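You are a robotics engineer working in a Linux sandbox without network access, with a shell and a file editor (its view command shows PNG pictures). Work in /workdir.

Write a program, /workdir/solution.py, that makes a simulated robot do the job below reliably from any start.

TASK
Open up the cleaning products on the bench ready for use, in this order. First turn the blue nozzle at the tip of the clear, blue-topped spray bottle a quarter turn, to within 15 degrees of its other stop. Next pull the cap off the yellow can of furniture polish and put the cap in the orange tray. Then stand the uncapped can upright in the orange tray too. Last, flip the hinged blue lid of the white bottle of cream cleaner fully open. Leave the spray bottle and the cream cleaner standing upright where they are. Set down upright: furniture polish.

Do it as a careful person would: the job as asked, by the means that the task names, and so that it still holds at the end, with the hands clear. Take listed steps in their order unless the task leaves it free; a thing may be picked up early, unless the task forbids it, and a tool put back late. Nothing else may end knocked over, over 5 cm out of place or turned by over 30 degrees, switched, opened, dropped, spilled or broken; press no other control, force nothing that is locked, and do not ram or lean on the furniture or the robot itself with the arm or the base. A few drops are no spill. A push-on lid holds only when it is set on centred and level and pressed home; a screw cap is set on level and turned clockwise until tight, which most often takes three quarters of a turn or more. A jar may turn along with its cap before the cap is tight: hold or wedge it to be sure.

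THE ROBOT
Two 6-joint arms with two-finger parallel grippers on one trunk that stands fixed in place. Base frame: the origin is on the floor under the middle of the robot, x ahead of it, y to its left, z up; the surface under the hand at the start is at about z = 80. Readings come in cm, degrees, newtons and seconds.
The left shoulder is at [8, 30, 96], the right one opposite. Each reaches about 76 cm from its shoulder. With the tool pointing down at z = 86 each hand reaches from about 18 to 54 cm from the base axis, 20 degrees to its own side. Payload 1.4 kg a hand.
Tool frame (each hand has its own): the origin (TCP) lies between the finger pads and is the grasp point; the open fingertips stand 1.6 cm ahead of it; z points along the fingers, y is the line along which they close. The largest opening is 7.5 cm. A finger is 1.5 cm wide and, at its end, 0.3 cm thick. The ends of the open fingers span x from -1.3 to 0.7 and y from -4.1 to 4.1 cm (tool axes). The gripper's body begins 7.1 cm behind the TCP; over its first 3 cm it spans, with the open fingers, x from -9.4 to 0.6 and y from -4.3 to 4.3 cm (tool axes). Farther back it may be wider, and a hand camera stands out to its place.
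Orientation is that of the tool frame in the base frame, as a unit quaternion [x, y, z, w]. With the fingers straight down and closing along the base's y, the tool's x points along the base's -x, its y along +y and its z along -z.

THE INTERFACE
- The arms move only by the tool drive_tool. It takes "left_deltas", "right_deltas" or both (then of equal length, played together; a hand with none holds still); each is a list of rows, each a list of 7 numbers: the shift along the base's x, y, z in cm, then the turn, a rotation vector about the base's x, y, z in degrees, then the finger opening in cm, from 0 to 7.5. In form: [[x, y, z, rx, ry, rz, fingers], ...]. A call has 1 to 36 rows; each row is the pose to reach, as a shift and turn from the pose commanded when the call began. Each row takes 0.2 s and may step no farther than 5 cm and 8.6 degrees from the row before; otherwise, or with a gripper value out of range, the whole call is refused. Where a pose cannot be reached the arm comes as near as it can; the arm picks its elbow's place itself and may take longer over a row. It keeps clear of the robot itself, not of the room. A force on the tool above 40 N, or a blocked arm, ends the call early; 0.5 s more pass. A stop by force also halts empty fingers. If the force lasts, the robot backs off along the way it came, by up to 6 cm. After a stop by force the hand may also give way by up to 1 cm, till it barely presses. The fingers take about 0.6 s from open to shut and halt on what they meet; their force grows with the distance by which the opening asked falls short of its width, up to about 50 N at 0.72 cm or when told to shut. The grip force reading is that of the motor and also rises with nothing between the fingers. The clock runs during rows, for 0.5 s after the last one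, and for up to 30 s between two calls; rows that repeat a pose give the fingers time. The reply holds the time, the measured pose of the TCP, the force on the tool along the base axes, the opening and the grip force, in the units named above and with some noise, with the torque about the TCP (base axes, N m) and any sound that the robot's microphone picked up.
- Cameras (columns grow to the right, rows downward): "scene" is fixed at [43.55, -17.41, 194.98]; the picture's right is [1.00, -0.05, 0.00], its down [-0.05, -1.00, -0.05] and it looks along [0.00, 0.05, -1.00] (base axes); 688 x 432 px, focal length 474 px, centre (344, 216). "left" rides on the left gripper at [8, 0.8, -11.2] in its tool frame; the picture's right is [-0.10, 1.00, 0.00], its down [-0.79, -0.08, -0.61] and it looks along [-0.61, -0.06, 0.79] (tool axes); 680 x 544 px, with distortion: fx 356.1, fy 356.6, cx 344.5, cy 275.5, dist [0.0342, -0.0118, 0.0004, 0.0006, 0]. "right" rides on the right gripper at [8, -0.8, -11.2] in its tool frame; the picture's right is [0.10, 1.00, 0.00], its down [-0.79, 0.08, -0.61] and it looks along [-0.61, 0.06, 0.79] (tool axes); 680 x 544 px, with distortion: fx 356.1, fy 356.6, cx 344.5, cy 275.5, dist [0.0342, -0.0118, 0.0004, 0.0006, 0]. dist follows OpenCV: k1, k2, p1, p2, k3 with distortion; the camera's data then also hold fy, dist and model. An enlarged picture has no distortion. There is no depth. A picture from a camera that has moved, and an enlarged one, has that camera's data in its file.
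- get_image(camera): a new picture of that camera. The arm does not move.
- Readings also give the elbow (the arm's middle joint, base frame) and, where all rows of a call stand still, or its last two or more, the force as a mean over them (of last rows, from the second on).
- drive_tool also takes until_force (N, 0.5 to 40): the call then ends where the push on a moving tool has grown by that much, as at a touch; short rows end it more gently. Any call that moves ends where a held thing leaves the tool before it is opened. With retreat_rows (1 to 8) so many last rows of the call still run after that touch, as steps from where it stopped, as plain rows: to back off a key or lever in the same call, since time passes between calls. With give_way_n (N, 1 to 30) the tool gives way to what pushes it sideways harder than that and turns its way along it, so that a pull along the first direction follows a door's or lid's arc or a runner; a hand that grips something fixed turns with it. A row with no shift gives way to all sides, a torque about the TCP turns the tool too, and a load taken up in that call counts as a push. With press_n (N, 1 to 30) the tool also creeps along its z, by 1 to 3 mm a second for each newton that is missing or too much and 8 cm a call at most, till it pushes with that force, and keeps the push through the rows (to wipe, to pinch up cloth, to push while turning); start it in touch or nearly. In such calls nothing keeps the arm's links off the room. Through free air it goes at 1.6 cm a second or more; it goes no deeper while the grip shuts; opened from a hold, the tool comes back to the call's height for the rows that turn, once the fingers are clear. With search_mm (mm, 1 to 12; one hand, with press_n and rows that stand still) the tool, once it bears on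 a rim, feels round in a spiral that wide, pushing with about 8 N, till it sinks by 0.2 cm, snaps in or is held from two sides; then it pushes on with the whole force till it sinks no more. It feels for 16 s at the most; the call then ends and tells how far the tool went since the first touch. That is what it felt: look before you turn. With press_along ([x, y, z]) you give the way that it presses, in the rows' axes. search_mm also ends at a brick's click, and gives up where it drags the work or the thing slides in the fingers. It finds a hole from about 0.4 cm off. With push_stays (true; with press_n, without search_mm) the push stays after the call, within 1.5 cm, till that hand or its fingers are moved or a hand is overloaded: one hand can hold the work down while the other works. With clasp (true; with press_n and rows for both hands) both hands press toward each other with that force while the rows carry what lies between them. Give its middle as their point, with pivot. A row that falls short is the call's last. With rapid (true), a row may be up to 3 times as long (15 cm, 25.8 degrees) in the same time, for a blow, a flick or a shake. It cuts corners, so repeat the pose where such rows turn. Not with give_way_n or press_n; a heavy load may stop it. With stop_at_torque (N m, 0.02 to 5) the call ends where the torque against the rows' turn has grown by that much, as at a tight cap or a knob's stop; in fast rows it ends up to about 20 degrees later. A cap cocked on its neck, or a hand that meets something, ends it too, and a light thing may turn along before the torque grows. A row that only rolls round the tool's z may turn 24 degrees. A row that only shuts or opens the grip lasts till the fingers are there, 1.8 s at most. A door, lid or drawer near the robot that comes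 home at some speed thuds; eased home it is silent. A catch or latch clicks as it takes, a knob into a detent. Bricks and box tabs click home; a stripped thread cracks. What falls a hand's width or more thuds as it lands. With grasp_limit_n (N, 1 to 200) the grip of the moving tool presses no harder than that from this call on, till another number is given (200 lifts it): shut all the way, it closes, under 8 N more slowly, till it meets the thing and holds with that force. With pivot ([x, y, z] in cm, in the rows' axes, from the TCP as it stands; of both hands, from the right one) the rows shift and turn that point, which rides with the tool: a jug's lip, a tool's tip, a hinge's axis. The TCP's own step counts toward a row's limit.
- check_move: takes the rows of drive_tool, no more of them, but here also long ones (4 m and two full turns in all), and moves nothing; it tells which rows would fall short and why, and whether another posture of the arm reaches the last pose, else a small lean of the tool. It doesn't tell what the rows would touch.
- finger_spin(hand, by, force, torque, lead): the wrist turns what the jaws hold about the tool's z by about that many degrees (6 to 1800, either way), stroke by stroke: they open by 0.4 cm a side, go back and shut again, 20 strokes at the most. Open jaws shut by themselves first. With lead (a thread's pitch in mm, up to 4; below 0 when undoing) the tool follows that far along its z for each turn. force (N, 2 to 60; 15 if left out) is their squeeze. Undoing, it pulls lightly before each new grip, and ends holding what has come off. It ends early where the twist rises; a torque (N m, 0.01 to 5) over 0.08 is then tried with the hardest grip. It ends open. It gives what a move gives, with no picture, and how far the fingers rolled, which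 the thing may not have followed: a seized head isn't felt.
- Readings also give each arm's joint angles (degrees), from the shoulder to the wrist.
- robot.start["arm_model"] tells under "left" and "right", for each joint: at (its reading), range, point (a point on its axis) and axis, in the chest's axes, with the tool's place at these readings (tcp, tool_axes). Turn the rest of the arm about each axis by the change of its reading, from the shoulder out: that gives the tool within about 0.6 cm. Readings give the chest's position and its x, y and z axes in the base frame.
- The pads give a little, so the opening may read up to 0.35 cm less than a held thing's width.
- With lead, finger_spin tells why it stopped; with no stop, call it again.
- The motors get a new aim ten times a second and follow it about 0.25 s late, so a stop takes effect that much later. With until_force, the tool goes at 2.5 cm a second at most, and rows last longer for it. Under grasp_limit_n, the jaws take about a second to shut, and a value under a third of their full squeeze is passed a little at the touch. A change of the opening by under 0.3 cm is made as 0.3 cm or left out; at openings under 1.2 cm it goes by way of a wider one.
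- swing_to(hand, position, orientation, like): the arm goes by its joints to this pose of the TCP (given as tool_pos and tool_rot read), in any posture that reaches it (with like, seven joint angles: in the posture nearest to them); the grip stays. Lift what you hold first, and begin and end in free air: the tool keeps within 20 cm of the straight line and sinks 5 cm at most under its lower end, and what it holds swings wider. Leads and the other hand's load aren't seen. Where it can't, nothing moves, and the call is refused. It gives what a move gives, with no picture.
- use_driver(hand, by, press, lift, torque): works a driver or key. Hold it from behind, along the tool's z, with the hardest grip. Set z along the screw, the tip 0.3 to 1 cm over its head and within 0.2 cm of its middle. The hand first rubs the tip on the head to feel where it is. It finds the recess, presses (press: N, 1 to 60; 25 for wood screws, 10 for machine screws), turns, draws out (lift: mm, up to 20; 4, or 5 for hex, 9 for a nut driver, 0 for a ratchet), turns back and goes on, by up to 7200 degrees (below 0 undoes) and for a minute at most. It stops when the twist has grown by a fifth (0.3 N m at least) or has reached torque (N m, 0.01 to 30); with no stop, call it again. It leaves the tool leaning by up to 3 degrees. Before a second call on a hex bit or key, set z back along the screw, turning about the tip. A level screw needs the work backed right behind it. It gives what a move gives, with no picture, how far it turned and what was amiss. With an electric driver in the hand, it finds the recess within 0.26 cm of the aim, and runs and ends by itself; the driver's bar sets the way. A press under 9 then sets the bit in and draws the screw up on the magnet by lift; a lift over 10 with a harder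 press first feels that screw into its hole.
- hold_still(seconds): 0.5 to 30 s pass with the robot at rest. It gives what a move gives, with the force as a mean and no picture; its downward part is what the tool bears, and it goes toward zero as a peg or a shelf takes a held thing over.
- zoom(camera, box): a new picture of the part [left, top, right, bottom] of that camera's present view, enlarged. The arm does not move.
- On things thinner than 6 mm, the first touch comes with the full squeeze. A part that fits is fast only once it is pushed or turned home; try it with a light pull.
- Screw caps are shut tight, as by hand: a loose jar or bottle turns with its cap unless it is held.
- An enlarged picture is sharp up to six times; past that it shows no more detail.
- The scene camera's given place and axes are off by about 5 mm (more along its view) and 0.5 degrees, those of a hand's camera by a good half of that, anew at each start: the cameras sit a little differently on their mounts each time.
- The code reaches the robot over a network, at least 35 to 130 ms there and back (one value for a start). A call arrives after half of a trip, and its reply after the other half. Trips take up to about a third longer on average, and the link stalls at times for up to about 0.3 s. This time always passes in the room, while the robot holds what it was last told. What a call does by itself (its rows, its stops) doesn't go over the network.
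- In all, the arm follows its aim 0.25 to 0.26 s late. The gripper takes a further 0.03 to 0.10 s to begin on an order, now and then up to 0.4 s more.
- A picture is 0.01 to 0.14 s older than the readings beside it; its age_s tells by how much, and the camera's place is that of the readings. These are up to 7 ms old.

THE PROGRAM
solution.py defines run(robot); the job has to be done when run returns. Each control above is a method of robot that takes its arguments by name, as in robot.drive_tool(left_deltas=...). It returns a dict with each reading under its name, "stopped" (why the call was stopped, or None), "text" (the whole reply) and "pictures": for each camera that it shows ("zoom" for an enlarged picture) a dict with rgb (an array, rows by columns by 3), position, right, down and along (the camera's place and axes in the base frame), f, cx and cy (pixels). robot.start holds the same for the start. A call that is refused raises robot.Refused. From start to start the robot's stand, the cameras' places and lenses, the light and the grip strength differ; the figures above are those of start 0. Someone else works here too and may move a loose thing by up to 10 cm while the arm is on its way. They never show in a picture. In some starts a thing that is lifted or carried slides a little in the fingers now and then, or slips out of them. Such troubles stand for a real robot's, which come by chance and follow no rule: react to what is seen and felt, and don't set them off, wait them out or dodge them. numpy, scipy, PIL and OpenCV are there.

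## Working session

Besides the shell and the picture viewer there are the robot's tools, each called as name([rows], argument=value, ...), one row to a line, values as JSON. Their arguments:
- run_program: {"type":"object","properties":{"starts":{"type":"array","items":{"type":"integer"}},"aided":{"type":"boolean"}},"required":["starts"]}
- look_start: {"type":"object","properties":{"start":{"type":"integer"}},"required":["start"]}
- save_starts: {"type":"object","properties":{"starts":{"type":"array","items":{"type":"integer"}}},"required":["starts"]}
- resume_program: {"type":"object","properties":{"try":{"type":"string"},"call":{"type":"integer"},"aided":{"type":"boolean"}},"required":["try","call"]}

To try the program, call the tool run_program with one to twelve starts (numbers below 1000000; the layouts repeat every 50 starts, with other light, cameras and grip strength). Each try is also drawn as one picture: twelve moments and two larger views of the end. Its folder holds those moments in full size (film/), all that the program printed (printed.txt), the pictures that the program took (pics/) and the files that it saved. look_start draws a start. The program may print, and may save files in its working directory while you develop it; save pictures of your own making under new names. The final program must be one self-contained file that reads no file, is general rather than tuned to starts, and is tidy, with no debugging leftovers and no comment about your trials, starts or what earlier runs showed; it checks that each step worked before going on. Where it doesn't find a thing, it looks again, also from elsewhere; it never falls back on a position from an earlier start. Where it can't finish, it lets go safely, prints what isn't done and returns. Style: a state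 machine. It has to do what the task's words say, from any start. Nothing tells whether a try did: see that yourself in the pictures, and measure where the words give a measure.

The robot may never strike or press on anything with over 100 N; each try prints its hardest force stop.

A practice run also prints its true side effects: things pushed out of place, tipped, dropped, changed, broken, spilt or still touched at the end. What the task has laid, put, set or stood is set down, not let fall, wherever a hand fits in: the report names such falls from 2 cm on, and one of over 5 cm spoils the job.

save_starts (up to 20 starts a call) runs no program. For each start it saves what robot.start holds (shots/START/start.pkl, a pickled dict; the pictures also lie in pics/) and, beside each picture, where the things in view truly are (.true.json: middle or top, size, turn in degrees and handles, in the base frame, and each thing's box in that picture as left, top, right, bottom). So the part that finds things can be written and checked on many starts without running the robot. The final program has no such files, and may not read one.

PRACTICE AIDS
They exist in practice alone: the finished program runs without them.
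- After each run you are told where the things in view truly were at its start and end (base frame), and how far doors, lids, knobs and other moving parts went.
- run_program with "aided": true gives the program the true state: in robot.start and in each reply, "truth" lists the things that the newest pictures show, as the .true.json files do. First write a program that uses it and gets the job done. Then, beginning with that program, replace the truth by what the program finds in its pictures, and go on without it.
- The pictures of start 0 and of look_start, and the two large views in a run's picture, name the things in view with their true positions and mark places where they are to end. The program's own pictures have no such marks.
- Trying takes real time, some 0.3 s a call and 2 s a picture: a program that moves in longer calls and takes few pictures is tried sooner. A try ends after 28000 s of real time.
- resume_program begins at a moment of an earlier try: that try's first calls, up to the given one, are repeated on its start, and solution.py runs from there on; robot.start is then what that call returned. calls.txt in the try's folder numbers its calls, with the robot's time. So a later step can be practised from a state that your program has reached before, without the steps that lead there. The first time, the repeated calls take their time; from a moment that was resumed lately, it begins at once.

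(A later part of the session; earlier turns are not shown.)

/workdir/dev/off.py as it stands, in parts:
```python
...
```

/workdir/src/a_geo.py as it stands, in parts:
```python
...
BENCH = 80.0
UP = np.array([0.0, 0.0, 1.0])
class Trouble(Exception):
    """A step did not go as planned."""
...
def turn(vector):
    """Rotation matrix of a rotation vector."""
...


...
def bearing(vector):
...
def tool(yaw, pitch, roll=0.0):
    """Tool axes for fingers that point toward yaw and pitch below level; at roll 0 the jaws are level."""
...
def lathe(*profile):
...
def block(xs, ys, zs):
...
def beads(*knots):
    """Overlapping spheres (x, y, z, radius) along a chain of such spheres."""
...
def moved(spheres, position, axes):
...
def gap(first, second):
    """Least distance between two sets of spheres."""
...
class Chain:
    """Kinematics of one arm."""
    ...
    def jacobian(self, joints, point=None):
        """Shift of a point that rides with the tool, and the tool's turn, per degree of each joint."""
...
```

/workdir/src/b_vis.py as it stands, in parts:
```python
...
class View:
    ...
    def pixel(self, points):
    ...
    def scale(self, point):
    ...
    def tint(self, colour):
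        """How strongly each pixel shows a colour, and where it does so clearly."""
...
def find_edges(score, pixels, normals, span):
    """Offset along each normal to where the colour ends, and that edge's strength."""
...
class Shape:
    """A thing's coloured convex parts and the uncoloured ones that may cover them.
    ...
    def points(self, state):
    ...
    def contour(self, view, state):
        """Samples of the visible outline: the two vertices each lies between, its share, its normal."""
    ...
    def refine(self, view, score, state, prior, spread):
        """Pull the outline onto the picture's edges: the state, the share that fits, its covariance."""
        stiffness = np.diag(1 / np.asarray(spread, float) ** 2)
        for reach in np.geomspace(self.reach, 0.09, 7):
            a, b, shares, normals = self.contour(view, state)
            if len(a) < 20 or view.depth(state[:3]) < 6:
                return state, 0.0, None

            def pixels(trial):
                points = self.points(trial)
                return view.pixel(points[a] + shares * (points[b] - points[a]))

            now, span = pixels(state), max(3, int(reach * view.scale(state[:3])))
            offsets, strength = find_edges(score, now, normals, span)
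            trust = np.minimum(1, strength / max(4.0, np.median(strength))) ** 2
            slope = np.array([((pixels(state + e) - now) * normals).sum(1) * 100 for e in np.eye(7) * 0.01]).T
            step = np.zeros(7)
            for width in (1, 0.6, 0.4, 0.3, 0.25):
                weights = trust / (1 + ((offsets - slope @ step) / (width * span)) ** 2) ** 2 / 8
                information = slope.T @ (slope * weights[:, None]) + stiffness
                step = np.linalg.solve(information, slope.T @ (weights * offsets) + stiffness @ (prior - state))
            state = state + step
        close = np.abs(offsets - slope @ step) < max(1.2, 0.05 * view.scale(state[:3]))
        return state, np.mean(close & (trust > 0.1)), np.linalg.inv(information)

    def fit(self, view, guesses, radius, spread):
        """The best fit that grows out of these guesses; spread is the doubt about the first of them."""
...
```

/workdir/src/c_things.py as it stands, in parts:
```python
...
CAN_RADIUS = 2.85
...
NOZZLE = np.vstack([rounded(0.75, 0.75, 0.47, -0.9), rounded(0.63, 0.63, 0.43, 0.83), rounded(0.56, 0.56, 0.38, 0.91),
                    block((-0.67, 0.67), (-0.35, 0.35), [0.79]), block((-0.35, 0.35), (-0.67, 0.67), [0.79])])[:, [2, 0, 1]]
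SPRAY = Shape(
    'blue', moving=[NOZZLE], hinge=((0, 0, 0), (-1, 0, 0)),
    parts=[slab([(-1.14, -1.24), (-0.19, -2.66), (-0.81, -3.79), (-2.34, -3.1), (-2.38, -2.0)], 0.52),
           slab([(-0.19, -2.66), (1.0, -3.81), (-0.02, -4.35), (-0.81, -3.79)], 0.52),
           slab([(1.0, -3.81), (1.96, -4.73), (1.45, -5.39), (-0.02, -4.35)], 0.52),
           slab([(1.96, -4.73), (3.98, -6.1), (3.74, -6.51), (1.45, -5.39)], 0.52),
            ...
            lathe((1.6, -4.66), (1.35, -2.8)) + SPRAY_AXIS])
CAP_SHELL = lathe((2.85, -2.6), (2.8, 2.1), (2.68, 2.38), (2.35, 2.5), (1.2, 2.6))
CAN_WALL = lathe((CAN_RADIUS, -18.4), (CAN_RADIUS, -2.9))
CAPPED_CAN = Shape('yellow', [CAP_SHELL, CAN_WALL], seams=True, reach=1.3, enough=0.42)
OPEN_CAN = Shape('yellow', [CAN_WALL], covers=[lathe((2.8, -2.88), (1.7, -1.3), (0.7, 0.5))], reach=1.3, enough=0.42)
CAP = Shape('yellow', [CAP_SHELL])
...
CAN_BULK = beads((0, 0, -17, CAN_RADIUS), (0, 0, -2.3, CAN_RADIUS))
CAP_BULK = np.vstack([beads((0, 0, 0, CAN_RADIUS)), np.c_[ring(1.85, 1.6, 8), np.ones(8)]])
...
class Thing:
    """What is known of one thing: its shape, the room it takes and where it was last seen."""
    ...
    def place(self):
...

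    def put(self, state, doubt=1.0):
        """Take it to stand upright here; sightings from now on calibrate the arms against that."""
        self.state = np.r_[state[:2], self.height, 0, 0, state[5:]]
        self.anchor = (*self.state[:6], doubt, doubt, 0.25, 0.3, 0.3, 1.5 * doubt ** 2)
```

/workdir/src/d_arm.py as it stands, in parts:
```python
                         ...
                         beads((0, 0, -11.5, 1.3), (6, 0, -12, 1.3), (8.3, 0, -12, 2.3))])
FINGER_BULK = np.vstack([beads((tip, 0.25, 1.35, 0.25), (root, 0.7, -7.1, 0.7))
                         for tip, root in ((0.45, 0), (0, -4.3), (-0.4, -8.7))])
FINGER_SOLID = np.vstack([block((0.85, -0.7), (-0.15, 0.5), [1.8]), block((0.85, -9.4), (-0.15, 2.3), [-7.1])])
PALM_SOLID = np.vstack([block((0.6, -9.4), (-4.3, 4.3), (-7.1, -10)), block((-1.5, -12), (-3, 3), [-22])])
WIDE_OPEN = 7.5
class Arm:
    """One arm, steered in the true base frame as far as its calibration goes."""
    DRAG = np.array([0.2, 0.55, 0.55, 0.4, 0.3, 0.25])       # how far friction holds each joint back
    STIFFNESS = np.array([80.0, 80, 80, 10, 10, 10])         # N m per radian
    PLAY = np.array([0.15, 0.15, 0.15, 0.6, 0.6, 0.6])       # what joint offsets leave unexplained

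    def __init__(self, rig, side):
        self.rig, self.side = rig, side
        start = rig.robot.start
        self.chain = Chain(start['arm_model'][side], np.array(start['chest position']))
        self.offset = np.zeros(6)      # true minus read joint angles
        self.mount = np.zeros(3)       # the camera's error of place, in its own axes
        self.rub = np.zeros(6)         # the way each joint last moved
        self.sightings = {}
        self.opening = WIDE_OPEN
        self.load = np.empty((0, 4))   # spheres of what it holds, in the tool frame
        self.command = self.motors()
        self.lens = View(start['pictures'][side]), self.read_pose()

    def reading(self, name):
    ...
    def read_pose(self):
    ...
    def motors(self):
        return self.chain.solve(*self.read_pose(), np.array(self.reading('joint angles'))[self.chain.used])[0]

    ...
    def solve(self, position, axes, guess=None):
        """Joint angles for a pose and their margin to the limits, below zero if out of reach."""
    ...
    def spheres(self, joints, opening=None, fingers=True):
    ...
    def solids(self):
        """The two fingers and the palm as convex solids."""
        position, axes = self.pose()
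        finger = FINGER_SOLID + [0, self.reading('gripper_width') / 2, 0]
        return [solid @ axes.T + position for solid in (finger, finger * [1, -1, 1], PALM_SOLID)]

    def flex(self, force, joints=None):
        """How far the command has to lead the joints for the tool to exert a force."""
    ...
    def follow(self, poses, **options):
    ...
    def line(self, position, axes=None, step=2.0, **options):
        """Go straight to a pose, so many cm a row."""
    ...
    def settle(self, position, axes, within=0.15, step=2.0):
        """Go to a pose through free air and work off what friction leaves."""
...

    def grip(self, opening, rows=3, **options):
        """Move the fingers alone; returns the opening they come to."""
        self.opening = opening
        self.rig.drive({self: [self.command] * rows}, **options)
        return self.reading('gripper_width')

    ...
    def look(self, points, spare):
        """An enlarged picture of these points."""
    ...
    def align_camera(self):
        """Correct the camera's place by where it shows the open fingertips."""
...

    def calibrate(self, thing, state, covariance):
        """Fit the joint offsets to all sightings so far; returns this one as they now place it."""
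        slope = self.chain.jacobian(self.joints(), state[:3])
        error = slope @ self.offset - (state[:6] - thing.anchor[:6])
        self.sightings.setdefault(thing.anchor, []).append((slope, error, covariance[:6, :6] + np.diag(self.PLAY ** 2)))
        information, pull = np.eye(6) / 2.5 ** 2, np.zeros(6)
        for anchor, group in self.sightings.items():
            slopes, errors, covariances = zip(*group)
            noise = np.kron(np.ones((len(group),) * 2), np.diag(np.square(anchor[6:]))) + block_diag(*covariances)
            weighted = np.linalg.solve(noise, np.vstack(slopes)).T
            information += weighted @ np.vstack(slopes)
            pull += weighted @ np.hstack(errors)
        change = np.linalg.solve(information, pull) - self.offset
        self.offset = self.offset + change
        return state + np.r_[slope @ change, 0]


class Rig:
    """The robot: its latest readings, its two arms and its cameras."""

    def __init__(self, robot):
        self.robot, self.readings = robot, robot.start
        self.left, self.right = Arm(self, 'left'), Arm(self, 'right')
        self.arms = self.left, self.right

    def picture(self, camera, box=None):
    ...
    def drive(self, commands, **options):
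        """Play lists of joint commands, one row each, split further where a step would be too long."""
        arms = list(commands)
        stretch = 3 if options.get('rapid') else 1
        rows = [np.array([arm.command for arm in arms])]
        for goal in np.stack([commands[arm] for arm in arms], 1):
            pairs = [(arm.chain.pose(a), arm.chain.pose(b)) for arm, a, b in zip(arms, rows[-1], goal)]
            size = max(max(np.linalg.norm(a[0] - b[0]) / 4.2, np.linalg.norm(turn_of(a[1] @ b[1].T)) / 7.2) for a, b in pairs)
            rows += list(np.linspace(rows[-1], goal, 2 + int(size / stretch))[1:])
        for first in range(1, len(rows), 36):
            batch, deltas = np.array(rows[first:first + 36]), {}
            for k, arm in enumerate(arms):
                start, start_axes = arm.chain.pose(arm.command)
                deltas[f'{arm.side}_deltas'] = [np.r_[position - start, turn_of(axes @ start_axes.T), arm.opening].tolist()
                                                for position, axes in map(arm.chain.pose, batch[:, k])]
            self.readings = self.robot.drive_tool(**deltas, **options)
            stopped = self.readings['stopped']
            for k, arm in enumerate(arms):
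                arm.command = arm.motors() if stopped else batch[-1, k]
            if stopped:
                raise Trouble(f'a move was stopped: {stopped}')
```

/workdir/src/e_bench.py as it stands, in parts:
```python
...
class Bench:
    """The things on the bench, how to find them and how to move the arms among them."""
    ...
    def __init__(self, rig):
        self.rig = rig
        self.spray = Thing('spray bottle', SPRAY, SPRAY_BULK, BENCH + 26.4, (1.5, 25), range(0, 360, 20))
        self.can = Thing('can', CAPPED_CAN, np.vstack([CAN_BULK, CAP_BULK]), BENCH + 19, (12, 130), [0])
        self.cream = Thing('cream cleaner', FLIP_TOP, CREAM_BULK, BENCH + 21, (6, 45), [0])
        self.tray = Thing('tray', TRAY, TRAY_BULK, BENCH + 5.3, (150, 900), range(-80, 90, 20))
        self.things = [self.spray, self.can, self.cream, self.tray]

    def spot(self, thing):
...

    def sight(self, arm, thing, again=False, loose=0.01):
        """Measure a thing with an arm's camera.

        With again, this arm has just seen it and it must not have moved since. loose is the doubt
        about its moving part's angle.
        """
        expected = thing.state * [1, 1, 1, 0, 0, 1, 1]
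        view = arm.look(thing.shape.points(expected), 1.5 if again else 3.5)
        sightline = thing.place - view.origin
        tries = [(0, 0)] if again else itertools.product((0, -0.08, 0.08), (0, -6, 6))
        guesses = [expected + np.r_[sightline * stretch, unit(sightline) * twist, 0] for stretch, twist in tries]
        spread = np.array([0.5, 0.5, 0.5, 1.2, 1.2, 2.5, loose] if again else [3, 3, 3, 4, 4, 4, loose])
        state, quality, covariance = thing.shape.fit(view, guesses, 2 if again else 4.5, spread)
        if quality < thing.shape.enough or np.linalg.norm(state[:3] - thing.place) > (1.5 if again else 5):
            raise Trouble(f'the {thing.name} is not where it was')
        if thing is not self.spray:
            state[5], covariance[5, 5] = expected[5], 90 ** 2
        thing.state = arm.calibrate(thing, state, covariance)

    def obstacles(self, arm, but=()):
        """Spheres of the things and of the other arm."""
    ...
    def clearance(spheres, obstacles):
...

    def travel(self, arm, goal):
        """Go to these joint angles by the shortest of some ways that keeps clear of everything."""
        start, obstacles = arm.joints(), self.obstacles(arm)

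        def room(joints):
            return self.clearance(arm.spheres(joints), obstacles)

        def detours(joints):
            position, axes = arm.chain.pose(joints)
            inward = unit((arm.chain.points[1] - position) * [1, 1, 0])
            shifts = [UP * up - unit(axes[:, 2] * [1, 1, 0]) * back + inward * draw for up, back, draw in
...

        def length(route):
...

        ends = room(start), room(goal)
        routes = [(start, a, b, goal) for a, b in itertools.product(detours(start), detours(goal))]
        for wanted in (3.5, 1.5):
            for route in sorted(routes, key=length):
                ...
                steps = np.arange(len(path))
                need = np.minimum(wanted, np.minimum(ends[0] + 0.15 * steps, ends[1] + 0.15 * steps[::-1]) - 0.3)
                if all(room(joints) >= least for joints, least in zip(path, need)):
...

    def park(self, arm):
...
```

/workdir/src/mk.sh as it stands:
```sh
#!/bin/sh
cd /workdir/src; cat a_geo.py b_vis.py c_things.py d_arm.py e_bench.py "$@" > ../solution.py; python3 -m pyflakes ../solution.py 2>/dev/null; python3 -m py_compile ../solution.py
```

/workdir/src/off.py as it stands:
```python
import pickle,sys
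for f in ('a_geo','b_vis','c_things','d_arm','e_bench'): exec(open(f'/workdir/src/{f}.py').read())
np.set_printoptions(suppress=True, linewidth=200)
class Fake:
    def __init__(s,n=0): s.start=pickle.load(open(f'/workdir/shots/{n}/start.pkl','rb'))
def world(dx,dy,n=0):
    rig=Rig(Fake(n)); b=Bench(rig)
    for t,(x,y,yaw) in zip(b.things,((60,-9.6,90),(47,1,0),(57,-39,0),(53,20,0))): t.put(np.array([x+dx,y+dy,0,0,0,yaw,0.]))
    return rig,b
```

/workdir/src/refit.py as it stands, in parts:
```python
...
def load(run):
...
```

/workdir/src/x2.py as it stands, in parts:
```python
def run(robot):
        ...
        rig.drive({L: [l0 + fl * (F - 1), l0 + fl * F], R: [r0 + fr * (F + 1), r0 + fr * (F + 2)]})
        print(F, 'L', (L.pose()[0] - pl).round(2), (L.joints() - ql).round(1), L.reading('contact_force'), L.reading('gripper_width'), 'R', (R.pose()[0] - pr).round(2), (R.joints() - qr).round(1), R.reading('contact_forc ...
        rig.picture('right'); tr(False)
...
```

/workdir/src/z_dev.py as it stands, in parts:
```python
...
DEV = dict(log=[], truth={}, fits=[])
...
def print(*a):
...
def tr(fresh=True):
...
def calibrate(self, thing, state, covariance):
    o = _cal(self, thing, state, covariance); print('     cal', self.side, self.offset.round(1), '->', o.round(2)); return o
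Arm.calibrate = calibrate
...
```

View /workdir/pics/s.png

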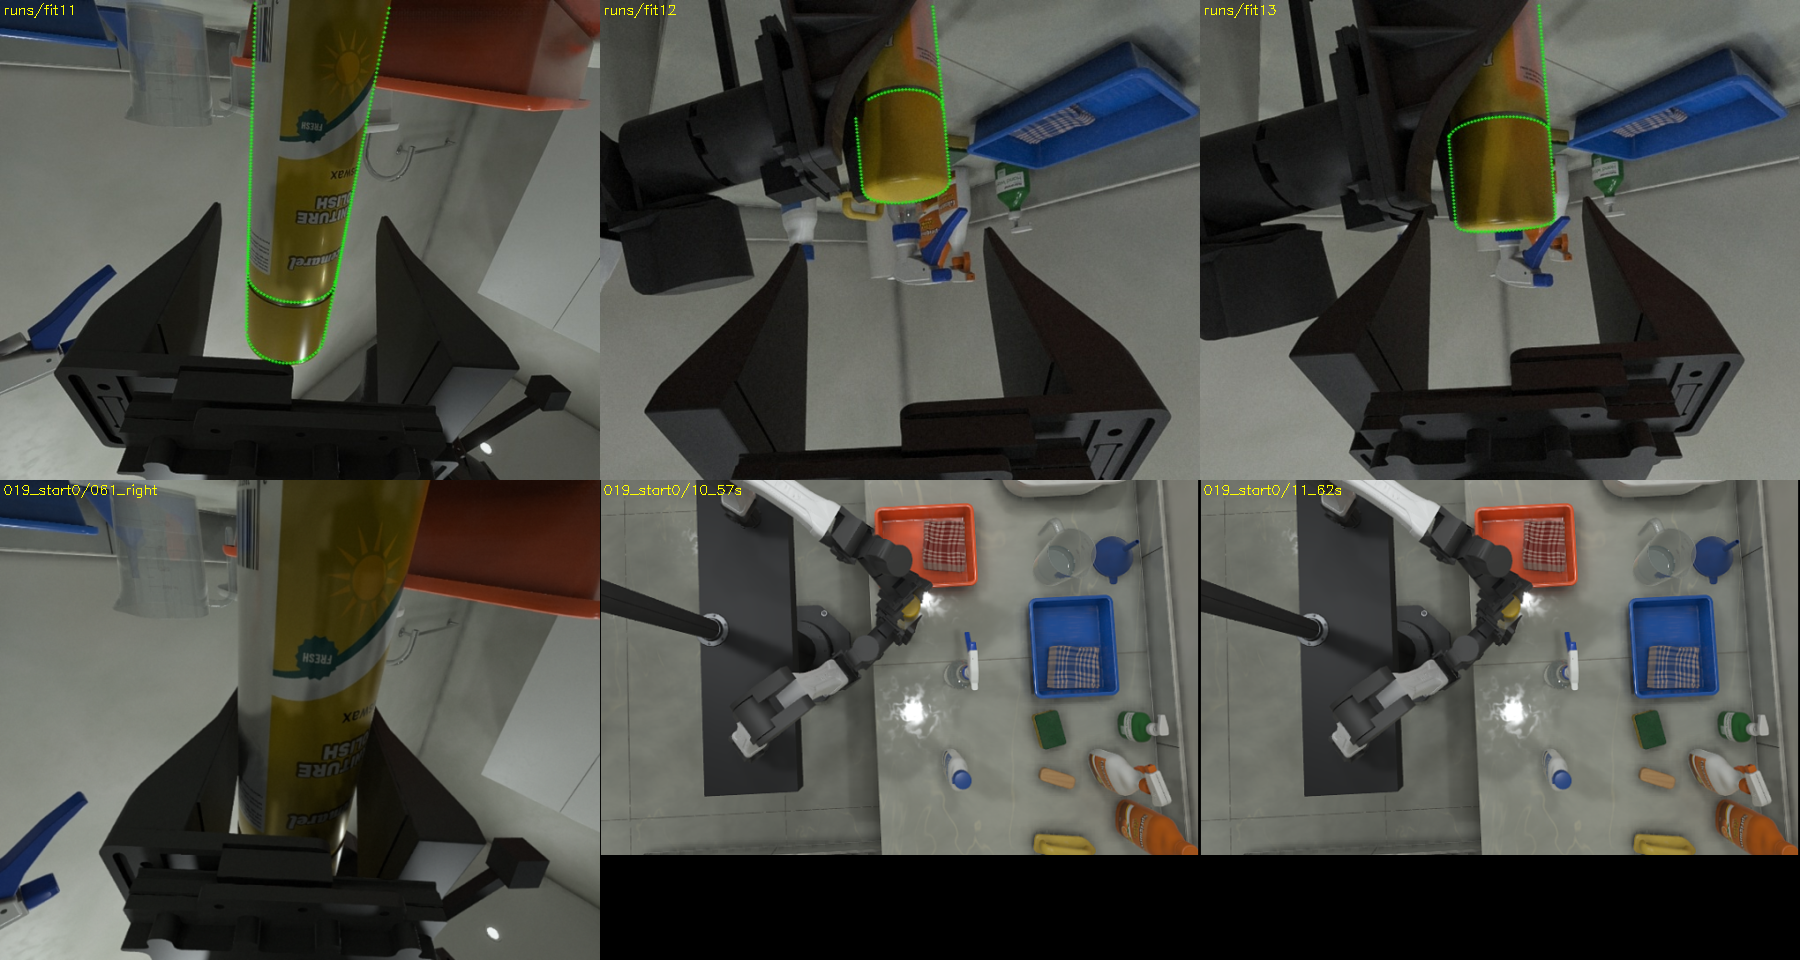

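```bash
cd /workdir/src; python3 - <<'E'
s=open('d_arm.py').read()
a=s.index("FINGER_BULK ="); b=s.index("FINGER_SOLID =")
s=s[:a]+'''FINGER_BULK = np.vstack([beads((tip, 0.25, 1.35, 0.25), (waist, 0.4, -1.8, 0.4), (root, 1.1, -6.6, 1.1))
                         for tip, waist, root in ((0.45, 0.3, -0.4), (0, -1.4, -4.4), (-0.4, -3.2, -8.4))])
'''+s[b:]
open('d_arm.py','w').write(s)
E
cat > t1.py <<'E'
exec(open('/workdir/src/off.py').read())
for dx,dy in ((0,0),(-5,10)):
    rig,b=world(dx,dy); L,R=rig.arms; X=b.can.place; ob=b.obstacles(R,[L,b.can]); cs=b.can.spheres()
    q,m=R.solve(X-UP*8.7,tool(45,8)); q2,m=L.solve(X+UP*.3,tool(-50,40)); print('tried',gap(R.spheres(q,5.6),L.spheres(q2,7.5)))
    for hp,z in ((0,91.5),(5,90.5),(10,89.5)):
      for pp in (30,45):
        print('hold pitch',hp,'pull pitch',pp)
        for hy in (30,45,60,75):
            q,m=R.solve(np.r_[X[:2],z],tool(hy,hp)); s=R.spheres(q,5.6); row=[]
            for py in (-30,-45,-60,-75):
                q2,m2=L.solve(X+UP,tool(py,pp)); s2=L.spheres(q2,7.2); row.append('%.1f(%d,%.0f)'%(gap(s,s2),m2,gap(s2,ob)))
            print('   ',hy,int(m),'%.1f'%gap(R.spheres(q,7.5),ob),row)
E
python3 t1.py
```

```text
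tried 0.6712199687067206
hold pitch 0 pull pitch 30
    30 11 6.9 ['1.2(68,13)', '1.2(69,12)', '1.3(60,11)', '1.7(46,10)']
    45 11 7.1 ['1.2(68,13)', '1.3(69,12)', '1.7(60,11)', '1.6(46,10)']
    60 13 7.5 ['1.3(68,13)', '1.7(69,12)', '1.6(60,11)', '1.2(46,10)']
    75 17 8.0 ['1.7(68,13)', '1.6(69,12)', '1.2(60,11)', '1.3(46,10)']
hold pitch 0 pull pitch 45
    30 11 6.9 ['1.1(58,13)', '1.4(57,12)', '1.8(52,11)', '1.9(42,10)']
    45 11 7.1 ['1.4(58,13)', '1.8(57,12)', '1.9(52,11)', '1.5(42,10)']
    60 13 7.5 ['1.8(58,13)', '1.9(57,12)', '1.5(52,11)', '1.1(42,10)']
    75 17 8.0 ['1.9(58,13)', '1.5(57,12)', '1.1(52,11)', '1.3(42,10)']
hold pitch 5 pull pitch 30
    30 19 6.0 ['1.1(68,13)', '1.2(69,12)', '1.1(60,11)', '1.4(46,10)']
    45 19 6.3 ['1.2(68,13)', '1.1(69,12)', '1.4(60,11)', '1.4(46,10)']
    60 22 6.7 ['1.1(68,13)', '1.4(69,12)', '1.4(60,11)', '1.2(46,10)']
    75 29 7.4 ['1.4(68,13)', '1.4(69,12)', '1.2(60,11)', '1.2(46,10)']
hold pitch 5 pull pitch 45
    30 19 6.0 ['1.0(58,13)', '1.2(57,12)', '1.7(52,11)', '1.7(42,10)']
    45 19 6.3 ['1.2(58,13)', '1.7(57,12)', '1.7(52,11)', '1.4(42,10)']
    60 22 6.7 ['1.7(58,13)', '1.7(57,12)', '1.4(52,11)', '1.1(42,10)']
    75 29 7.4 ['1.7(58,13)', '1.4(57,12)', '1.1(52,11)', '1.2(42,10)']
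hold pitch 10 pull pitch 30
    30 27 5.2 ['0.9(68,13)', '1.0(69,12)', '1.2(60,11)', '1.2(46,10)']
    45 27 5.5 ['1.0(68,13)', '1.2(69,12)', '1.2(60,11)', '1.2(46,10)']
    60 31 6.0 ['1.2(68,13)', '1.2(69,12)', '1.2(60,11)', '1.0(46,10)']
    75 37 6.7 ['1.2(68,13)', '1.2(69,12)', '1.0(60,11)', '0.9(46,10)']
hold pitch 10 pull pitch 45
    30 27 5.2 ['0.8(58,13)', '1.0(57,12)', '1.4(52,11)', '1.3(42,10)']
    45 27 5.5 ['1.0(58,13)', '1.4(57,12)', '1.3(52,11)', '1.2(42,10)']
    60 31 6.0 ['1.4(58,13)', '1.3(57,12)', '1.2(52,11)', '0.9(42,10)']
    75 37 6.7 ['1.3(58,13)', '1.2(57,12)', '0.9(52,11)', '1.0(42,10)']
tried 0.6732229636393312
hold pitch 0 pull pitch 30
    30 17 6.9 ['1.2(47,13)', '1.2(49,12)', '1.3(50,11)', '1.7(37,10)']
    45 15 7.1 ['1.2(47,13)', '1.3(49,12)', '1.7(50,11)', '1.6(37,10)']
    60 16 7.5 ['1.3(47,13)', '1.7(49,12)', '1.6(50,11)', '1.2(37,10)']
    75 19 8.0 ['1.7(47,13)', '1.6(49,12)', '1.2(50,11)', '1.3(37,10)']
hold pitch 0 pull pitch 45
    30 17 6.9 ['1.1(61,13)', '1.4(59,12)', '1.8(52,11)', '1.9(41,10)']
    45 15 7.1 ['1.4(61,13)', '1.8(59,12)', '1.9(52,11)', '1.5(41,10)']
    60 16 7.5 ['1.8(61,13)', '1.9(59,12)', '1.5(52,11)', '1.1(41,10)']
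    75 19 8.0 ['1.9(61,13)', '1.5(59,12)', '1.1(52,11)', '1.3(41,10)']
hold pitch 5 pull pitch 30
    30 25 6.0 ['1.1(47,13)', '1.2(49,12)', '1.1(50,11)', '1.4(37,10)']
    45 23 6.3 ['1.2(47,13)', '1.1(49,12)', '1.4(50,11)', '1.4(37,10)']
    60 24 6.7 ['1.1(47,13)', '1.4(49,12)', '1.4(50,11)', '1.2(37,10)']
    75 28 7.4 ['1.4(47,13)', '1.4(49,12)', '1.2(50,11)', '1.2(37,10)']
hold pitch 5 pull pitch 45
    30 25 6.0 ['1.0(61,13)', '1.2(59,12)', '1.7(52,11)', '1.7(41,10)']
    45 23 6.3 ['1.2(61,13)', '1.7(59,12)', '1.7(52,11)', '1.4(41,10)']
    60 24 6.7 ['1.7(61,13)', '1.7(59,12)', '1.4(52,11)', '1.1(41,10)']
    75 28 7.4 ['1.7(61,13)', '1.4(59,12)', '1.1(52,11)', '1.2(41,10)']
hold pitch 10 pull pitch 30
    30 34 5.3 ['0.9(47,13)', '1.0(49,12)', '1.2(50,11)', '1.2(37,10)']
    45 31 5.5 ['1.0(47,13)', '1.2(49,12)', '1.2(50,11)', '1.2(37,10)']
    60 32 6.0 ['1.2(47,13)', '1.2(49,12)', '1.2(50,11)', '1.0(37,10)']
    75 37 6.7 ['1.2(47,13)', '1.2(49,12)', '1.0(50,11)', '0.9(37,10)']
hold pitch 10 pull pitch 45
    30 34 5.3 ['0.8(61,13)', '1.0(59,12)', '1.4(52,11)', '1.3(41,10)']
    45 31 5.5 ['1.0(61,13)', '1.4(59,12)', '1.3(52,11)', '1.2(41,10)']
    60 32 6.0 ['1.4(61,13)', '1.3(59,12)', '1.2(52,11)', '0.9(41,10)']
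    75 37 6.7 ['1.3(61,13)', '1.2(59,12)', '0.9(52,11)', '1.0(41,10)']
```

```bash
cd /workdir/src; cat > t4.py <<'E'
__name__='x'; exec(open('/workdir/src/refit.py').read())
P0=np.array([2.85,-2.6,2.8,2.1,2.68,2.38,2.35,2.5,2.85,-2.9])
def make(P):
    return Shape('yellow',[lathe((P[0],P[1]),(P[2],P[3]),(P[4],P[5]),(P[6],P[7]),(1.2,2.6)),lathe((P[8],-18.4),(P[8],P[9]))],seams=True,reach=.25)
V=[]
F=load('019_start0')
for k in (2,8,9,10,11,12,13):
    f=F[k]; g=f['out'][0].copy(); g[3:5]=0
    if k==2: g[2]=99
    V.append(dict(v=f['v'],y=f['out'][0],g=g,sp=np.array([1,1,.5,.4,.4,.01,.01]),sc=f['v'].tint('yellow')[0],n=k))
P=P0.copy(); S0=np.array([.02,.03,.1,.1,.1,.1,.1,.05,.1,.2])
for it in range(6):
    A=np.diag(1/S0**2); B=(P0-P)/S0**2; Q=[]
    for d in V:
        sh=make(P); v=d['v']; d['y'],q,_=sh.refine(v,d['sc'],d['y'],d['g'],d['sp']); Q.append(q)
        a,b,t,n=sh.contour(v,d['y'])
        def at(PP,y):
            Z=make(PP).points(y); return v.pixel(Z[a]+t*(Z[b]-Z[a]))
        u=at(P,d['y']); off,st=find_edges(d['sc'],u,n,max(3,int(.15*v.scale(d['y'][:3])))); w=np.minimum(1,st/np.median(st))**2/(1+(off/1.5)**2)/4
        Jp=np.array([((at(P+e,d['y'])-u)*n).sum(1)*1000 for e in np.eye(len(P))*.001]).T; Jy=np.array([((at(P,d['y']+e)-u)*n).sum(1)*100 for e in np.eye(7)*.01]).T
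        Hy=Jy.T@(Jy*w[:,None])+np.diag(1/d['sp']**2); C=Jp.T@(Jy*w[:,None]); gy=Jy.T@(w*off)+(d['g']-d['y'])/d['sp']**2
        A+=Jp.T@(Jp*w[:,None])-C@np.linalg.solve(Hy,C.T); B+=Jp.T@(w*off)-C@np.linalg.solve(Hy,gy)
    P=P+np.linalg.solve(A,B); print(P.round(3),np.round(Q,2))
for d in V:
    o=make(P).refine(d['v'],d['sc'],d['y'],d['g'],[3,3,3,4,4,.01,.01]); print(d['n'],d['y'].round(2),o[0].round(2),round(o[1],2))
E
python3 t4.py
```

```text
[ 2.843 -2.629  2.765  2.166  2.668  2.428  2.393  2.528  2.805 -2.955] [0.72 0.64 0.54 0.46 0.48 0.63 0.49]
[ 2.843 -2.629  2.761  2.183  2.674  2.451  2.408  2.545  2.791 -2.977] [0.73 0.8  0.64 0.56 0.53 0.81 0.57]
[ 2.843 -2.629  2.759  2.184  2.678  2.452  2.409  2.546  2.786 -2.98 ] [0.74 0.79 0.65 0.61 0.55 0.81 0.58]
[ 2.843 -2.629  2.759  2.182  2.679  2.453  2.408  2.546  2.783 -2.98 ] [0.74 0.79 0.65 0.61 0.55 0.81 0.59]
[ 2.843 -2.629  2.759  2.182  2.679  2.453  2.407  2.546  2.782 -2.979] [0.73 0.79 0.65 0.61 0.55 0.81 0.59]
[ 2.843 -2.629  2.759  2.182  2.678  2.453  2.407  2.546  2.782 -2.98 ] [0.73 0.79 0.65 0.61 0.54 0.81 0.59]
2 [46.65  1.21 99.04 -0.21  0.13 -0.    0.  ] [46.66  1.25 98.86 -0.39  0.24 -0.    0.  ] 0.74
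8 [47.54  1.09 98.71 -0.03 -0.03 -0.    0.  ] [47.56  1.06 98.7  -0.61 -0.41 -0.    0.  ] 0.79
9 [47.28  1.19 99.07  0.18  0.23 -0.16  0.  ] [47.36  1.23 99.11  0.73  0.46 -0.16  0.  ] 0.69
10 [46.97  1.3  99.28  0.32  0.46  0.05  0.  ] [47.02  1.34 99.32  0.51  0.56  0.05  0.  ] 0.61
11 [47.13  1.25 99.22  0.23  0.35  0.05  0.  ] [47.18  1.28 99.28  0.47  0.48  0.05  0.  ] 0.57
12 [47.1   1.31 98.88 -0.02  0.    0.06  0.  ] [47.12  1.29 98.87 -0.29 -0.17  0.06  0.  ] 0.8
13 [47.26  1.24 99.25  0.02 -0.02 -0.04  0.  ] [47.28  1.23 99.25 -0.01 -0.23 -0.04  0.  ] 0.6
```

```bash
cd /workdir/src; python3 - <<'E'
s=open('c_things.py').read()
s=s.replace("CAP_SHELL = lathe((2.85, -2.6), (2.8, 2.1), (2.68, 2.38), (2.35, 2.5), (1.2, 2.6))","CAP_SHELL = lathe((2.84, -2.63), (2.76, 2.18), (2.68, 2.45), (2.4, 2.55), (1.2, 2.6))")
s=s.replace("CAN_WALL = lathe((CAN_RADIUS, -18.4), (CAN_RADIUS, -2.9))","CAN_WALL = lathe((2.78, -18.4), (2.78, -2.98))")
s=s.replace("covers=[lathe((2.8, -2.88),","covers=[lathe((2.7, -2.95),")
s=s.replace("CAP_SHELL = ","NOZZLE_ALONE = Shape('blue', [], SPRAY.covers, moving=[NOZZLE], hinge=((0, 0, 0), (-1, 0, 0)), reach=0.2)\nCAP_SHELL = ",1)
s=s.replace("def put(self, state, doubt=1.0):","def put(self, state, doubt=0.3):").replace("1.5 * doubt ** 2)","5 * doubt)")
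open('c_things.py','w').write(s)

s=open('b_vis.py').read()
s=s.replace('''        close = np.abs(offsets - slope @ step) < max(1.2, 0.05 * view.scale(state[:3]))
        return state, np.mean(close & (trust > 0.1)), np.linalg.inv(information)''','''        misses = (offsets - slope @ step) / max(1.2, 0.05 * view.scale(state[:3]))
        return state, np.mean(np.exp(-0.5 * misses ** 2) * (trust > 0.1)), np.linalg.inv(information)''')
open('b_vis.py','w').write(s)

s=open('d_arm.py').read()
s=s.replace('''        self.chain = Chain(start['arm_model'][side], np.array(start['chest position']))
        self.offset = np.zeros(6)      # true minus read joint angles
''','''        self.model, self.chest = start['arm_model'][side], np.array(start['chest position'])
        self.nominal = self.chain = Chain(self.model, self.chest)
        self.offset = np.zeros(6)      # true minus read joint angles
        self.shift = np.zeros(2)       # where the scene camera has the robot's base
''')
s=s.replace("return self.chain.solve(*self.read_pose(),","return self.nominal.solve(*self.read_pose(),")
s=s.replace("pairs = [(arm.chain.pose(a), arm.chain.pose(b))","pairs = [(arm.nominal.pose(a), arm.nominal.pose(b))").replace("start, start_axes = arm.chain.pose(arm.command)","start, start_axes = arm.nominal.pose(arm.command)").replace("map(arm.chain.pose, batch","map(arm.nominal.pose, batch")
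a=s.index("    def calibrate("); b=s.index("class Rig:")
s=s[:a]+'''    def calibrate(self, thing, state, covariance):
        """Fit joint offsets and base shift to all sightings so far; returns this one as they now place it."""
        known = np.r_[self.offset, self.shift]
        slope = np.c_[self.chain.jacobian(self.joints(), state[:3]), np.eye(6, 2)]
        error = slope @ known - (state[:6] - thing.anchor[:6])
        self.sightings.setdefault(thing.anchor, []).append((slope, error, covariance[:6, :6] + np.diag(self.PLAY ** 2)))
        information, pull = np.diag(np.r_[np.full(6, 2.5), 1.0, 1.0] ** -2), np.zeros(8)
        for anchor, group in self.sightings.items():
            slopes, errors, covariances = zip(*group)
            noise = np.kron(np.ones((len(group),) * 2), np.diag(np.square(anchor[6:]))) + block_diag(*covariances)
            weighted = np.linalg.solve(noise, np.vstack(slopes)).T
            information += weighted @ np.vstack(slopes)
            pull += weighted @ np.hstack(errors)
        fitted = np.linalg.solve(information, pull)
        self.offset, self.shift = fitted[:6], fitted[6:]
        self.chain = Chain(self.model, self.chest + [*self.shift, 0])
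        return state + np.r_[slope @ (fitted - known), 0]


'''+s[b:]
s=s.replace('''    def grip(self''','''    def exert(self, force, rows=1):
        """Stay in place against what the hand touches, and push with just this force."""
        self.rub = np.zeros(6)
        self.rig.drive({self: np.linspace(self.command, self.motors() + self.flex(force), rows + 1)[1:]})

    def grip(self''')
s=s.replace('"""One arm, steered in the true base frame as far as its calibration goes."""','"""One arm, steered in the base frame as the scene camera sees it."""')
open('d_arm.py','w').write(s)

s=open('e_bench.py').read()
s=s.replace("def travel(self, arm, goal):","def travel(self, arm, goal, wanted=3.5):").replace("for wanted in (3.5, 1.5):","for distance in (wanted, 1.0):").replace("np.minimum(wanted,","np.minimum(distance,")
s=s.replace("        self.things = [self.spray, self.can, self.cream, self.tray]\n","        self.cap = Thing('cap', CAP, CAP_BULK, BENCH + 2.6, (12, 60), [0])\n        self.things = [self.spray, self.can, self.cream, self.tray]\n        self.bare = None\n")
s=s.replace('''    def sight(self''','''    def map_tray(self):
        """Find the spots of bare floor in the tray, in its own frame, with the room around each."""
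        grid = block(np.arange(-11.5, 11.6, 0.25), np.arange(-9.25, 9.3, 0.25), [-4.9]).reshape(93, 75, 3)
        scene = self.rig.picture('scene')
        pixels = scene.pixel(grid @ self.tray.axes.T + self.tray.place).astype(np.float32) - 0.5
        orange = cv2.remap(scene.tint('orange')[1].astype(np.float32), pixels[..., 0], pixels[..., 1],
                           cv2.INTER_LINEAR, borderValue=1)
        bare = cv2.morphologyEx((orange > 0.5).astype(np.uint8), cv2.MORPH_OPEN, np.ones((9, 9)))
        room = cv2.distanceTransform(np.pad(bare, 1), cv2.DIST_L2, 5)[1:-1, 1:-1] / 4
        self.bare = np.c_[grid[2::4, 1::4].reshape(-1, 3), room[2::4, 1::4].ravel()]

    def sight(self''')
open('e_bench.py','w').write(s)
E
cat > f_job.py <<'E'

# ---------------------------------------------------------------- the job

class Job:
    def __init__(self, robot):
        self.rig = Rig(robot)
        self.bench = Bench(self.rig)
        self.left, self.right = self.rig.arms
        self.nozzle_angle = 0.0

    def rate(self, arm, poses, obstacles, opening):
        """How good a run of poses is: its least clearance in cm, or a third of its joint margin if less."""
        worst, joints = np.inf, None
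        for pose in poses:
            joints, margin = arm.solve(*pose, joints)
            if margin < 3:
                return -np.inf
            worst = min(worst, margin / 3, self.bench.clearance(arm.spheres(joints, opening), obstacles))
        return worst

    def prepare(self):
        for arm, side in ((self.left, 1), (self.right, -1)):
            arm.line(np.array([28.0, 33 * side, 102]), tool(0, 65), 3)
            self.bench.park(arm)
            arm.align_camera()

    def survey(self):
        for thing in self.bench.things:
            state = self.bench.spot(thing)
            if state is None:
                raise Trouble(f'the {thing.name} is not to be seen')
            thing.put(state)
        self.bench.map_tray()

    # ---- the nozzle

    def nozzle_grasp(self, pitch, skew, back):
        spray = self.bench.spray
        axes = turn([0, 0, spray.state[5] - 90]) @ turn([0, pitch, 0]) @ tool(skew, 0, -90)
        return spray.place + 0.45 * spray.axes[:, 0] - back * axes[:, 2], axes

    def watch_pose(self):
        """Where the left camera sees the nozzle from the front."""
        spray, obstacles = self.bench.spray, self.bench.obstacles(self.left)

        def pose(aside, distance, pan):
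            heading = spray.state[5] + aside
            axes = tool(heading + 180 + pan, 25)
            return spray.place + turn([0, 0, heading]) @ [distance, 0, 1] - axes @ [8, 0, -11.2], axes

        def merit(option):
            return min(4, self.rate(self.left, [pose(*option)], obstacles, WIDE_OPEN)) - abs(option[0] - 12) / 15 - abs(option[2]) / 30

        return pose(*max(itertools.product((-10, 0, 12, 20, 30, 40), (30, 26), (0, 15, 25)), key=merit))

    def read_nozzle(self):
        """Measure how far the nozzle has turned; its square shows that to within a quarter turn."""
        spray = self.bench.spray
        self.bench.sight(self.left, spray)
        view = self.left.look(spray.place[None], 1.5)
        score = view.tint('blue')[0]
        guesses = [np.r_[spray.state[:6], angle] for angle in range(0, 90, 15)]
        state, quality, _ = max((NOZZLE_ALONE.refine(view, score, guess, guess, [0.2, 0.2, 0.2, 0.1, 0.1, 0.5, 20])
                                 for guess in guesses), key=lambda fit: fit[1])
        if quality < NOZZLE_ALONE.enough:
            raise Trouble('the nozzle is not to be made out')
        self.nozzle_angle += (state[6] - self.nozzle_angle + 20) % 90 - 20
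        spray.state[6] = self.nozzle_angle
        print('nozzle', self.nozzle_angle, quality)

    def plan_stroke(self, wanted):
        """The hand's skew and its first and last pitch for turning the nozzle by up to so many degrees."""
        obstacles = self.bench.obstacles(self.right, but=[self.bench.spray])
        pitches, options = np.arange(-18, 52, 4), []
        for skew in (15, 22, 8):
            rates = [self.rate(self.right, [self.nozzle_grasp(pitch, skew, back) for back in (0.5, 8)], obstacles, 3)
                     for pitch in pitches]
            for low, high in itertools.combinations(range(len(pitches)), 2):
                stroke, worst = min(wanted, pitches[high] - pitches[low]), min(rates[low:high + 1])
                if worst > 1.2:
                    merit = stroke / 6 + min(worst, 4) - abs(skew - 15) / 20 - abs(pitches[high] - stroke / 2 - 18) / 40
                    options.append((merit, skew, pitches[high], pitches[high] - stroke))
        if not options:
            raise Trouble('there is no room to grip the nozzle')
        return max(options)[1:]

    def turn_nozzle(self):
        bench, arm, spray = self.bench, self.right, self.bench.spray
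        bench.travel(self.left, self.left.solve(*self.watch_pose())[0])
        self.read_nozzle()
        for stroke in range(6):
            if self.nozzle_angle > 81:
                return
            rest = 87 - self.nozzle_angle
            skew, first, last = self.plan_stroke(rest if rest < 52 else 46)
            print('stroke', skew, first, last)
            if stroke == 0:
                arm.grip(3.0, rows=1)
                bench.travel(arm, arm.solve(*self.nozzle_grasp(last, skew, 12))[0])
            bench.sight(arm, spray)
            for back in (8, 3.8):
                arm.settle(*self.nozzle_grasp(first, skew, back), within=0.3)
                bench.sight(arm, spray, again=True)
            arm.settle(*self.nozzle_grasp(first, skew, 0.5), step=1)
            if not 0.9 < arm.grip(0, grasp_limit_n=20) < 1.9:
                raise Trouble('the fingers missed the nozzle')
            for part in np.array_split(np.linspace(first, last, 16)[1:], 3):
                arm.follow([self.nozzle_grasp(pitch, skew, 0.5) for pitch in part])
            arm.grip(3.0, rows=5)
            arm.line(*self.nozzle_grasp(last, skew, 9), step=1)
            spray.put(spray.state + np.eye(7)[6] * (first - last), doubt=1.5)
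            self.read_nozzle()
            tr()
        raise Trouble('the nozzle does not turn')

    # ---- the can

    def can_grasp(self, yaw, pitch, height, back):
        axes = tool(yaw, pitch)
        return self.bench.can.place + height * UP - back * axes[:, 2], axes

    def plan_pull(self):
        """Yaws for a level hand on the can's body and for a steep one on its cap that leave both room."""
        bench = self.bench
        obstacles = bench.obstacles(self.right, but=[bench.can, self.left])
        holds = {yaw: self.rate(self.right, [self.can_grasp(yaw, 3, -7.2, back) for back in (0, 5, 10)], obstacles, WIDE_OPEN)
                 for yaw in range(10, 100, 10)}
        pulls = {yaw: self.rate(self.left, [self.can_grasp(yaw, 45, 1, back) for back in (-4, 0, 10)], obstacles, WIDE_OPEN)
                 for yaw in range(-90, 0, 10)}
        print(holds, pulls)
        return 55, -55

    def take(self, arm, thing, grasp, force):
        """Come up to a thing, looking again on the way, and grip it."""
        self.bench.sight(arm, thing)
        for back in (9, 5):
            arm.settle(*grasp(back), within=0.3)
            self.bench.sight(arm, thing, again=True)
        arm.settle(*grasp(0.2), step=1, within=0.2)
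        if not 5.0 < arm.grip(0, grasp_limit_n=force) < 6.2:
            raise Trouble(f'the fingers missed the {thing.name}')

    def pull_cap(self):
        bench, can, holder, puller = self.bench, self.bench.can, self.right, self.left
        hold_yaw, pull_yaw = self.plan_pull()
        for arm in self.rig.arms:
            arm.grip(WIDE_OPEN, rows=1)
        bench.travel(puller, puller.solve(*self.can_grasp(pull_yaw, 45, 1, 13))[0])
        bench.sight(puller, can)
        bench.travel(holder, holder.solve(*self.can_grasp(hold_yaw, 3, -4, 13))[0])
        self.take(holder, can, lambda back: self.can_grasp(hold_yaw, 3, -7.8, back), 200)
        self.can_hold = holder.pose()[0] - can.place
        can.put(can.state, doubt=0.6)
        self.take(puller, can, lambda back: self.can_grasp(pull_yaw, 45, 1, back), 30)
        self.cap_hold = puller.pose()[0] - can.place
        starts = {arm: (arm.motors(), arm.flex(UP), arm.pose()) for arm in self.rig.arms}
        for force in np.arange(3, 15.0):
            self.rig.drive({arm: [starts[arm][0] + starts[arm][1] * share] * 2
                            for arm, share in ((puller, force), (holder, -min(force - 1, 6)))})
            rise = [arm.pose()[0][2] - starts[arm][2][0][2] for arm in self.rig.arms]
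            print(force, (puller.pose()[0] - starts[puller][2][0]).round(2), (holder.pose()[0] - starts[holder][2][0]).round(2), puller.reading('contact_force'), puller.reading('gripper_width'))
            if rise[0] - rise[1] > 1.2:
                break
        else:
            raise Trouble('the cap does not come off')
        tr()
        puller.line(starts[puller][2][0] + 6 * UP, starts[puller][2][1])
        holder.exert(-0.5 * UP, 3)
        can.shape, can.bulk = OPEN_CAN, CAN_BULK
        tr()

    def set_in_tray(self, arm, thing, bottom, spots):
        """Carry what the arm holds into the tray; bottom is its underside's middle from the TCP."""
        bench = self.bench
        position, axes = arm.pose()
        heading = bearing(axes[:, 2])
        arm.load = moved(thing.bulk, axes.T @ (bottom + (thing.height - BENCH) * UP), axes.T)
        obstacles = bench.obstacles(arm, but=[thing])
        load, arm.load = arm.load, np.empty((0, 4))

        def pose(spot, swing, lift=0.0, back=0.0):
            change = turn([0, 0, swing])
            return spot + lift * UP - change @ bottom - back * change @ axes[:, 2], change @ axes

        def merit(option):
            spot, swing = option
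            return min(2.5, self.rate(arm, [pose(spot, swing), pose(spot, swing, 4), pose(spot, swing, 7.5)], obstacles, WIDE_OPEN) + 1) - abs(swing) / 100

        options = [(spot, swing) for spot in spots for swing in range(-45, 61, 15)]
        spot, swing = max(options, key=merit)
        print('set', thing.name, spot, heading + swing, merit((spot, swing)))
        arm.load = load
        lift = BENCH + 7.5 - (position + bottom)[2]
        if lift > 0:
            arm.settle(position + lift * UP, axes, within=0.5, step=1)
            print('lead', (arm.command - arm.motors()).round(2), arm.flex(UP).round(2)); tr()
        bench.travel(arm, arm.solve(*pose(spot, swing, 7.1), arm.joints())[0], wanted=1.5)
        arm.settle(*pose(spot, swing, 7.1), within=0.4); tr()
        arm.line(*pose(spot, swing, 1.0), step=1)
        for _ in range(12):
            height = arm.pose()[0][2]
            arm.line(*pose(spot, swing, height + bottom[2] - spot[2] - 0.6), step=0.3)
            print('down', (arm.pose()[0] + bottom)[2].round(2), arm.reading('contact_force'))
            if height - arm.pose()[0][2] < 0.2:
                break
        arm.exert(-0.5 * UP, 3); tr()
        arm.grip(WIDE_OPEN, rows=5)
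        arm.load = np.empty((0, 4))
        thing.height += spot[2] - BENCH
        thing.put(np.r_[spot, 0, 0, 0, 0], doubt=1)
        position, axes = arm.pose()
        arm.line(position + 7 * UP - 2 * axes[:, 2], step=1); tr()

    def tray_spots(self, low, high):
        tray = self.bench.tray
        spots = [s for s in self.bench.bare if s[3] > CAN_RADIUS + 1.2 and low < s[1] < high]
        return [tray.place + tray.axes @ spot[:3] for spot in spots]

    def stow_cap(self):
        bench = self.bench
        self.set_in_tray(self.left, bench.cap, -self.cap_hold - 2.6 * UP, self.tray_spots(3.5, 4.5))
        bench.things.append(bench.cap)
        bench.park(self.left)

    def stow_can(self):
        bench = self.bench
        self.right.exert(2.5 * UP, 3)
        self.set_in_tray(self.right, bench.can, -self.can_hold - 19 * UP, self.tray_spots(-5.5, -3.5))
        position, axes = self.right.pose()
        self.right.line(position - 8 * axes[:, 2])
        bench.park(self.right)

E
cat > x3.py <<'E'
def run(robot):
    j = Job(robot); DEV['rig'] = j.rig
    j.prepare(); j.survey(); DEV['show'] = 'noz trig spr'
    j.turn_nozzle(); DEV['show'] = 'can cap'
    j.bench.park(j.right); j.bench.park(j.left); j.survey()
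    j.pull_cap(); j.stow_cap(); j.stow_can(); tr()
E
sed -i "s/print('     cal', self.side, self.offset.round(1), '->', o.round(2))/print('     cal', self.offset.round(1), self.shift.round(1), '->', o.round(2))/" z_dev.py
./mk.sh f_job.py x3.py z_dev.py
```

```text
(no output)
```

run_program(starts=[0], aided=true)

```text
start 0: the program ran to its end; ended at 176 s after 143 calls; force stops 0; side effects: none; picture: runs/020_start0/film.png
truly, at the start (base frame, cm): blue nozzle middle [60.0, -9.6, 106.4], turned to 0.0 degrees (shut 0.0, open 90.0); furniture polish can middle [47.0, 1.0, 89.7], turned -90.0 degrees; tray top [53.0, 20.0, 80.4], turned 0.0 degrees; cream cleaner flip lid middle [57.0, -39.0, 101.0], turned to -0.0 degrees (shut 0.0, open 150.0); plastic tray middle [53.0, 20.0, 82.6], turned 0.0 degrees; cream cleaner middle [57.0, -39.0, 90.3], turned -90.0 degrees; checked cloth middle [58.4, 21.0, 80.7], its own corners [[64.6, 27.7, 80.9], [64.2, 28.0, 81.0], [64.4, 26.2, 81.3], [63.9, 26.1, 81.3]], 26% lying open; blue-topped spray bottle middle [60.0, -15.0, 90.7], turned -90.0 degrees; spray head middle [60.0, -14.8, 94.1], turned -90.0 degrees; lid middle [47.0, 1.0, 99.0], turned -90.0 degrees; blue trigger middle [60.0, -9.5, 102.8], turned to -0.0 degrees (shut 0.0, open 30.0); top drawer middle [64.0, 37.0, 68.6], slid to 0.0 (shut 0.0, open 47.5); second drawer middle [64.0, 37.0, 56.4], slid to 0.0 (shut 0.0, open 47.5); sponge middle [84.0, -31.0, 81.6]
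truly, at the end (base frame, cm): blue nozzle middle [59.6, -9.5, 106.4], turned to 86.7 degrees (shut 0.0, open 90.0); furniture polish can middle [46.0, 15.2, 90.1], turned -90.0 degrees; tray top [53.0, 20.0, 80.4], turned 0.0 degrees; cream cleaner flip lid middle [57.0, -39.0, 101.0], turned to -0.0 degrees (shut 0.0, open 150.0); cream cleaner middle [57.0, -39.0, 90.3], turned -90.0 degrees; lid middle [48.0, 23.9, 83.0], turned -104.0 degrees; spray head middle [59.8, -14.6, 94.1], turned -87.0 degrees; blue trigger middle [59.6, -9.4, 102.8], turned to -0.0 degrees (shut 0.0, open 30.0); blue-topped spray bottle middle [59.8, -14.9, 90.7], turned -87.0 degrees
truly, parts that move: blue nozzle turns from 0 (shut) to 90 (open) degrees: 0 at the start, 0 to 86.7 on the way, 86.7 at the end; cream cleaner flip lid turns from 0 (shut) to 150 (open) degrees: -0 at the start, -0 to -0 on the way, -0 at the end; blue trigger turns from 0 (shut) to 30 (open) degrees: -0 at the start, -0 to -0 on the way, -0 at the end; top drawer slides from 0 (shut) to 475 (open) mm: 0 at the start, 0 to 0 on the way, 0 at the end; second drawer slides from 0 (shut) to 475 (open) mm: 0 at the start, 0 to 0 on the way, 0 at the end
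```

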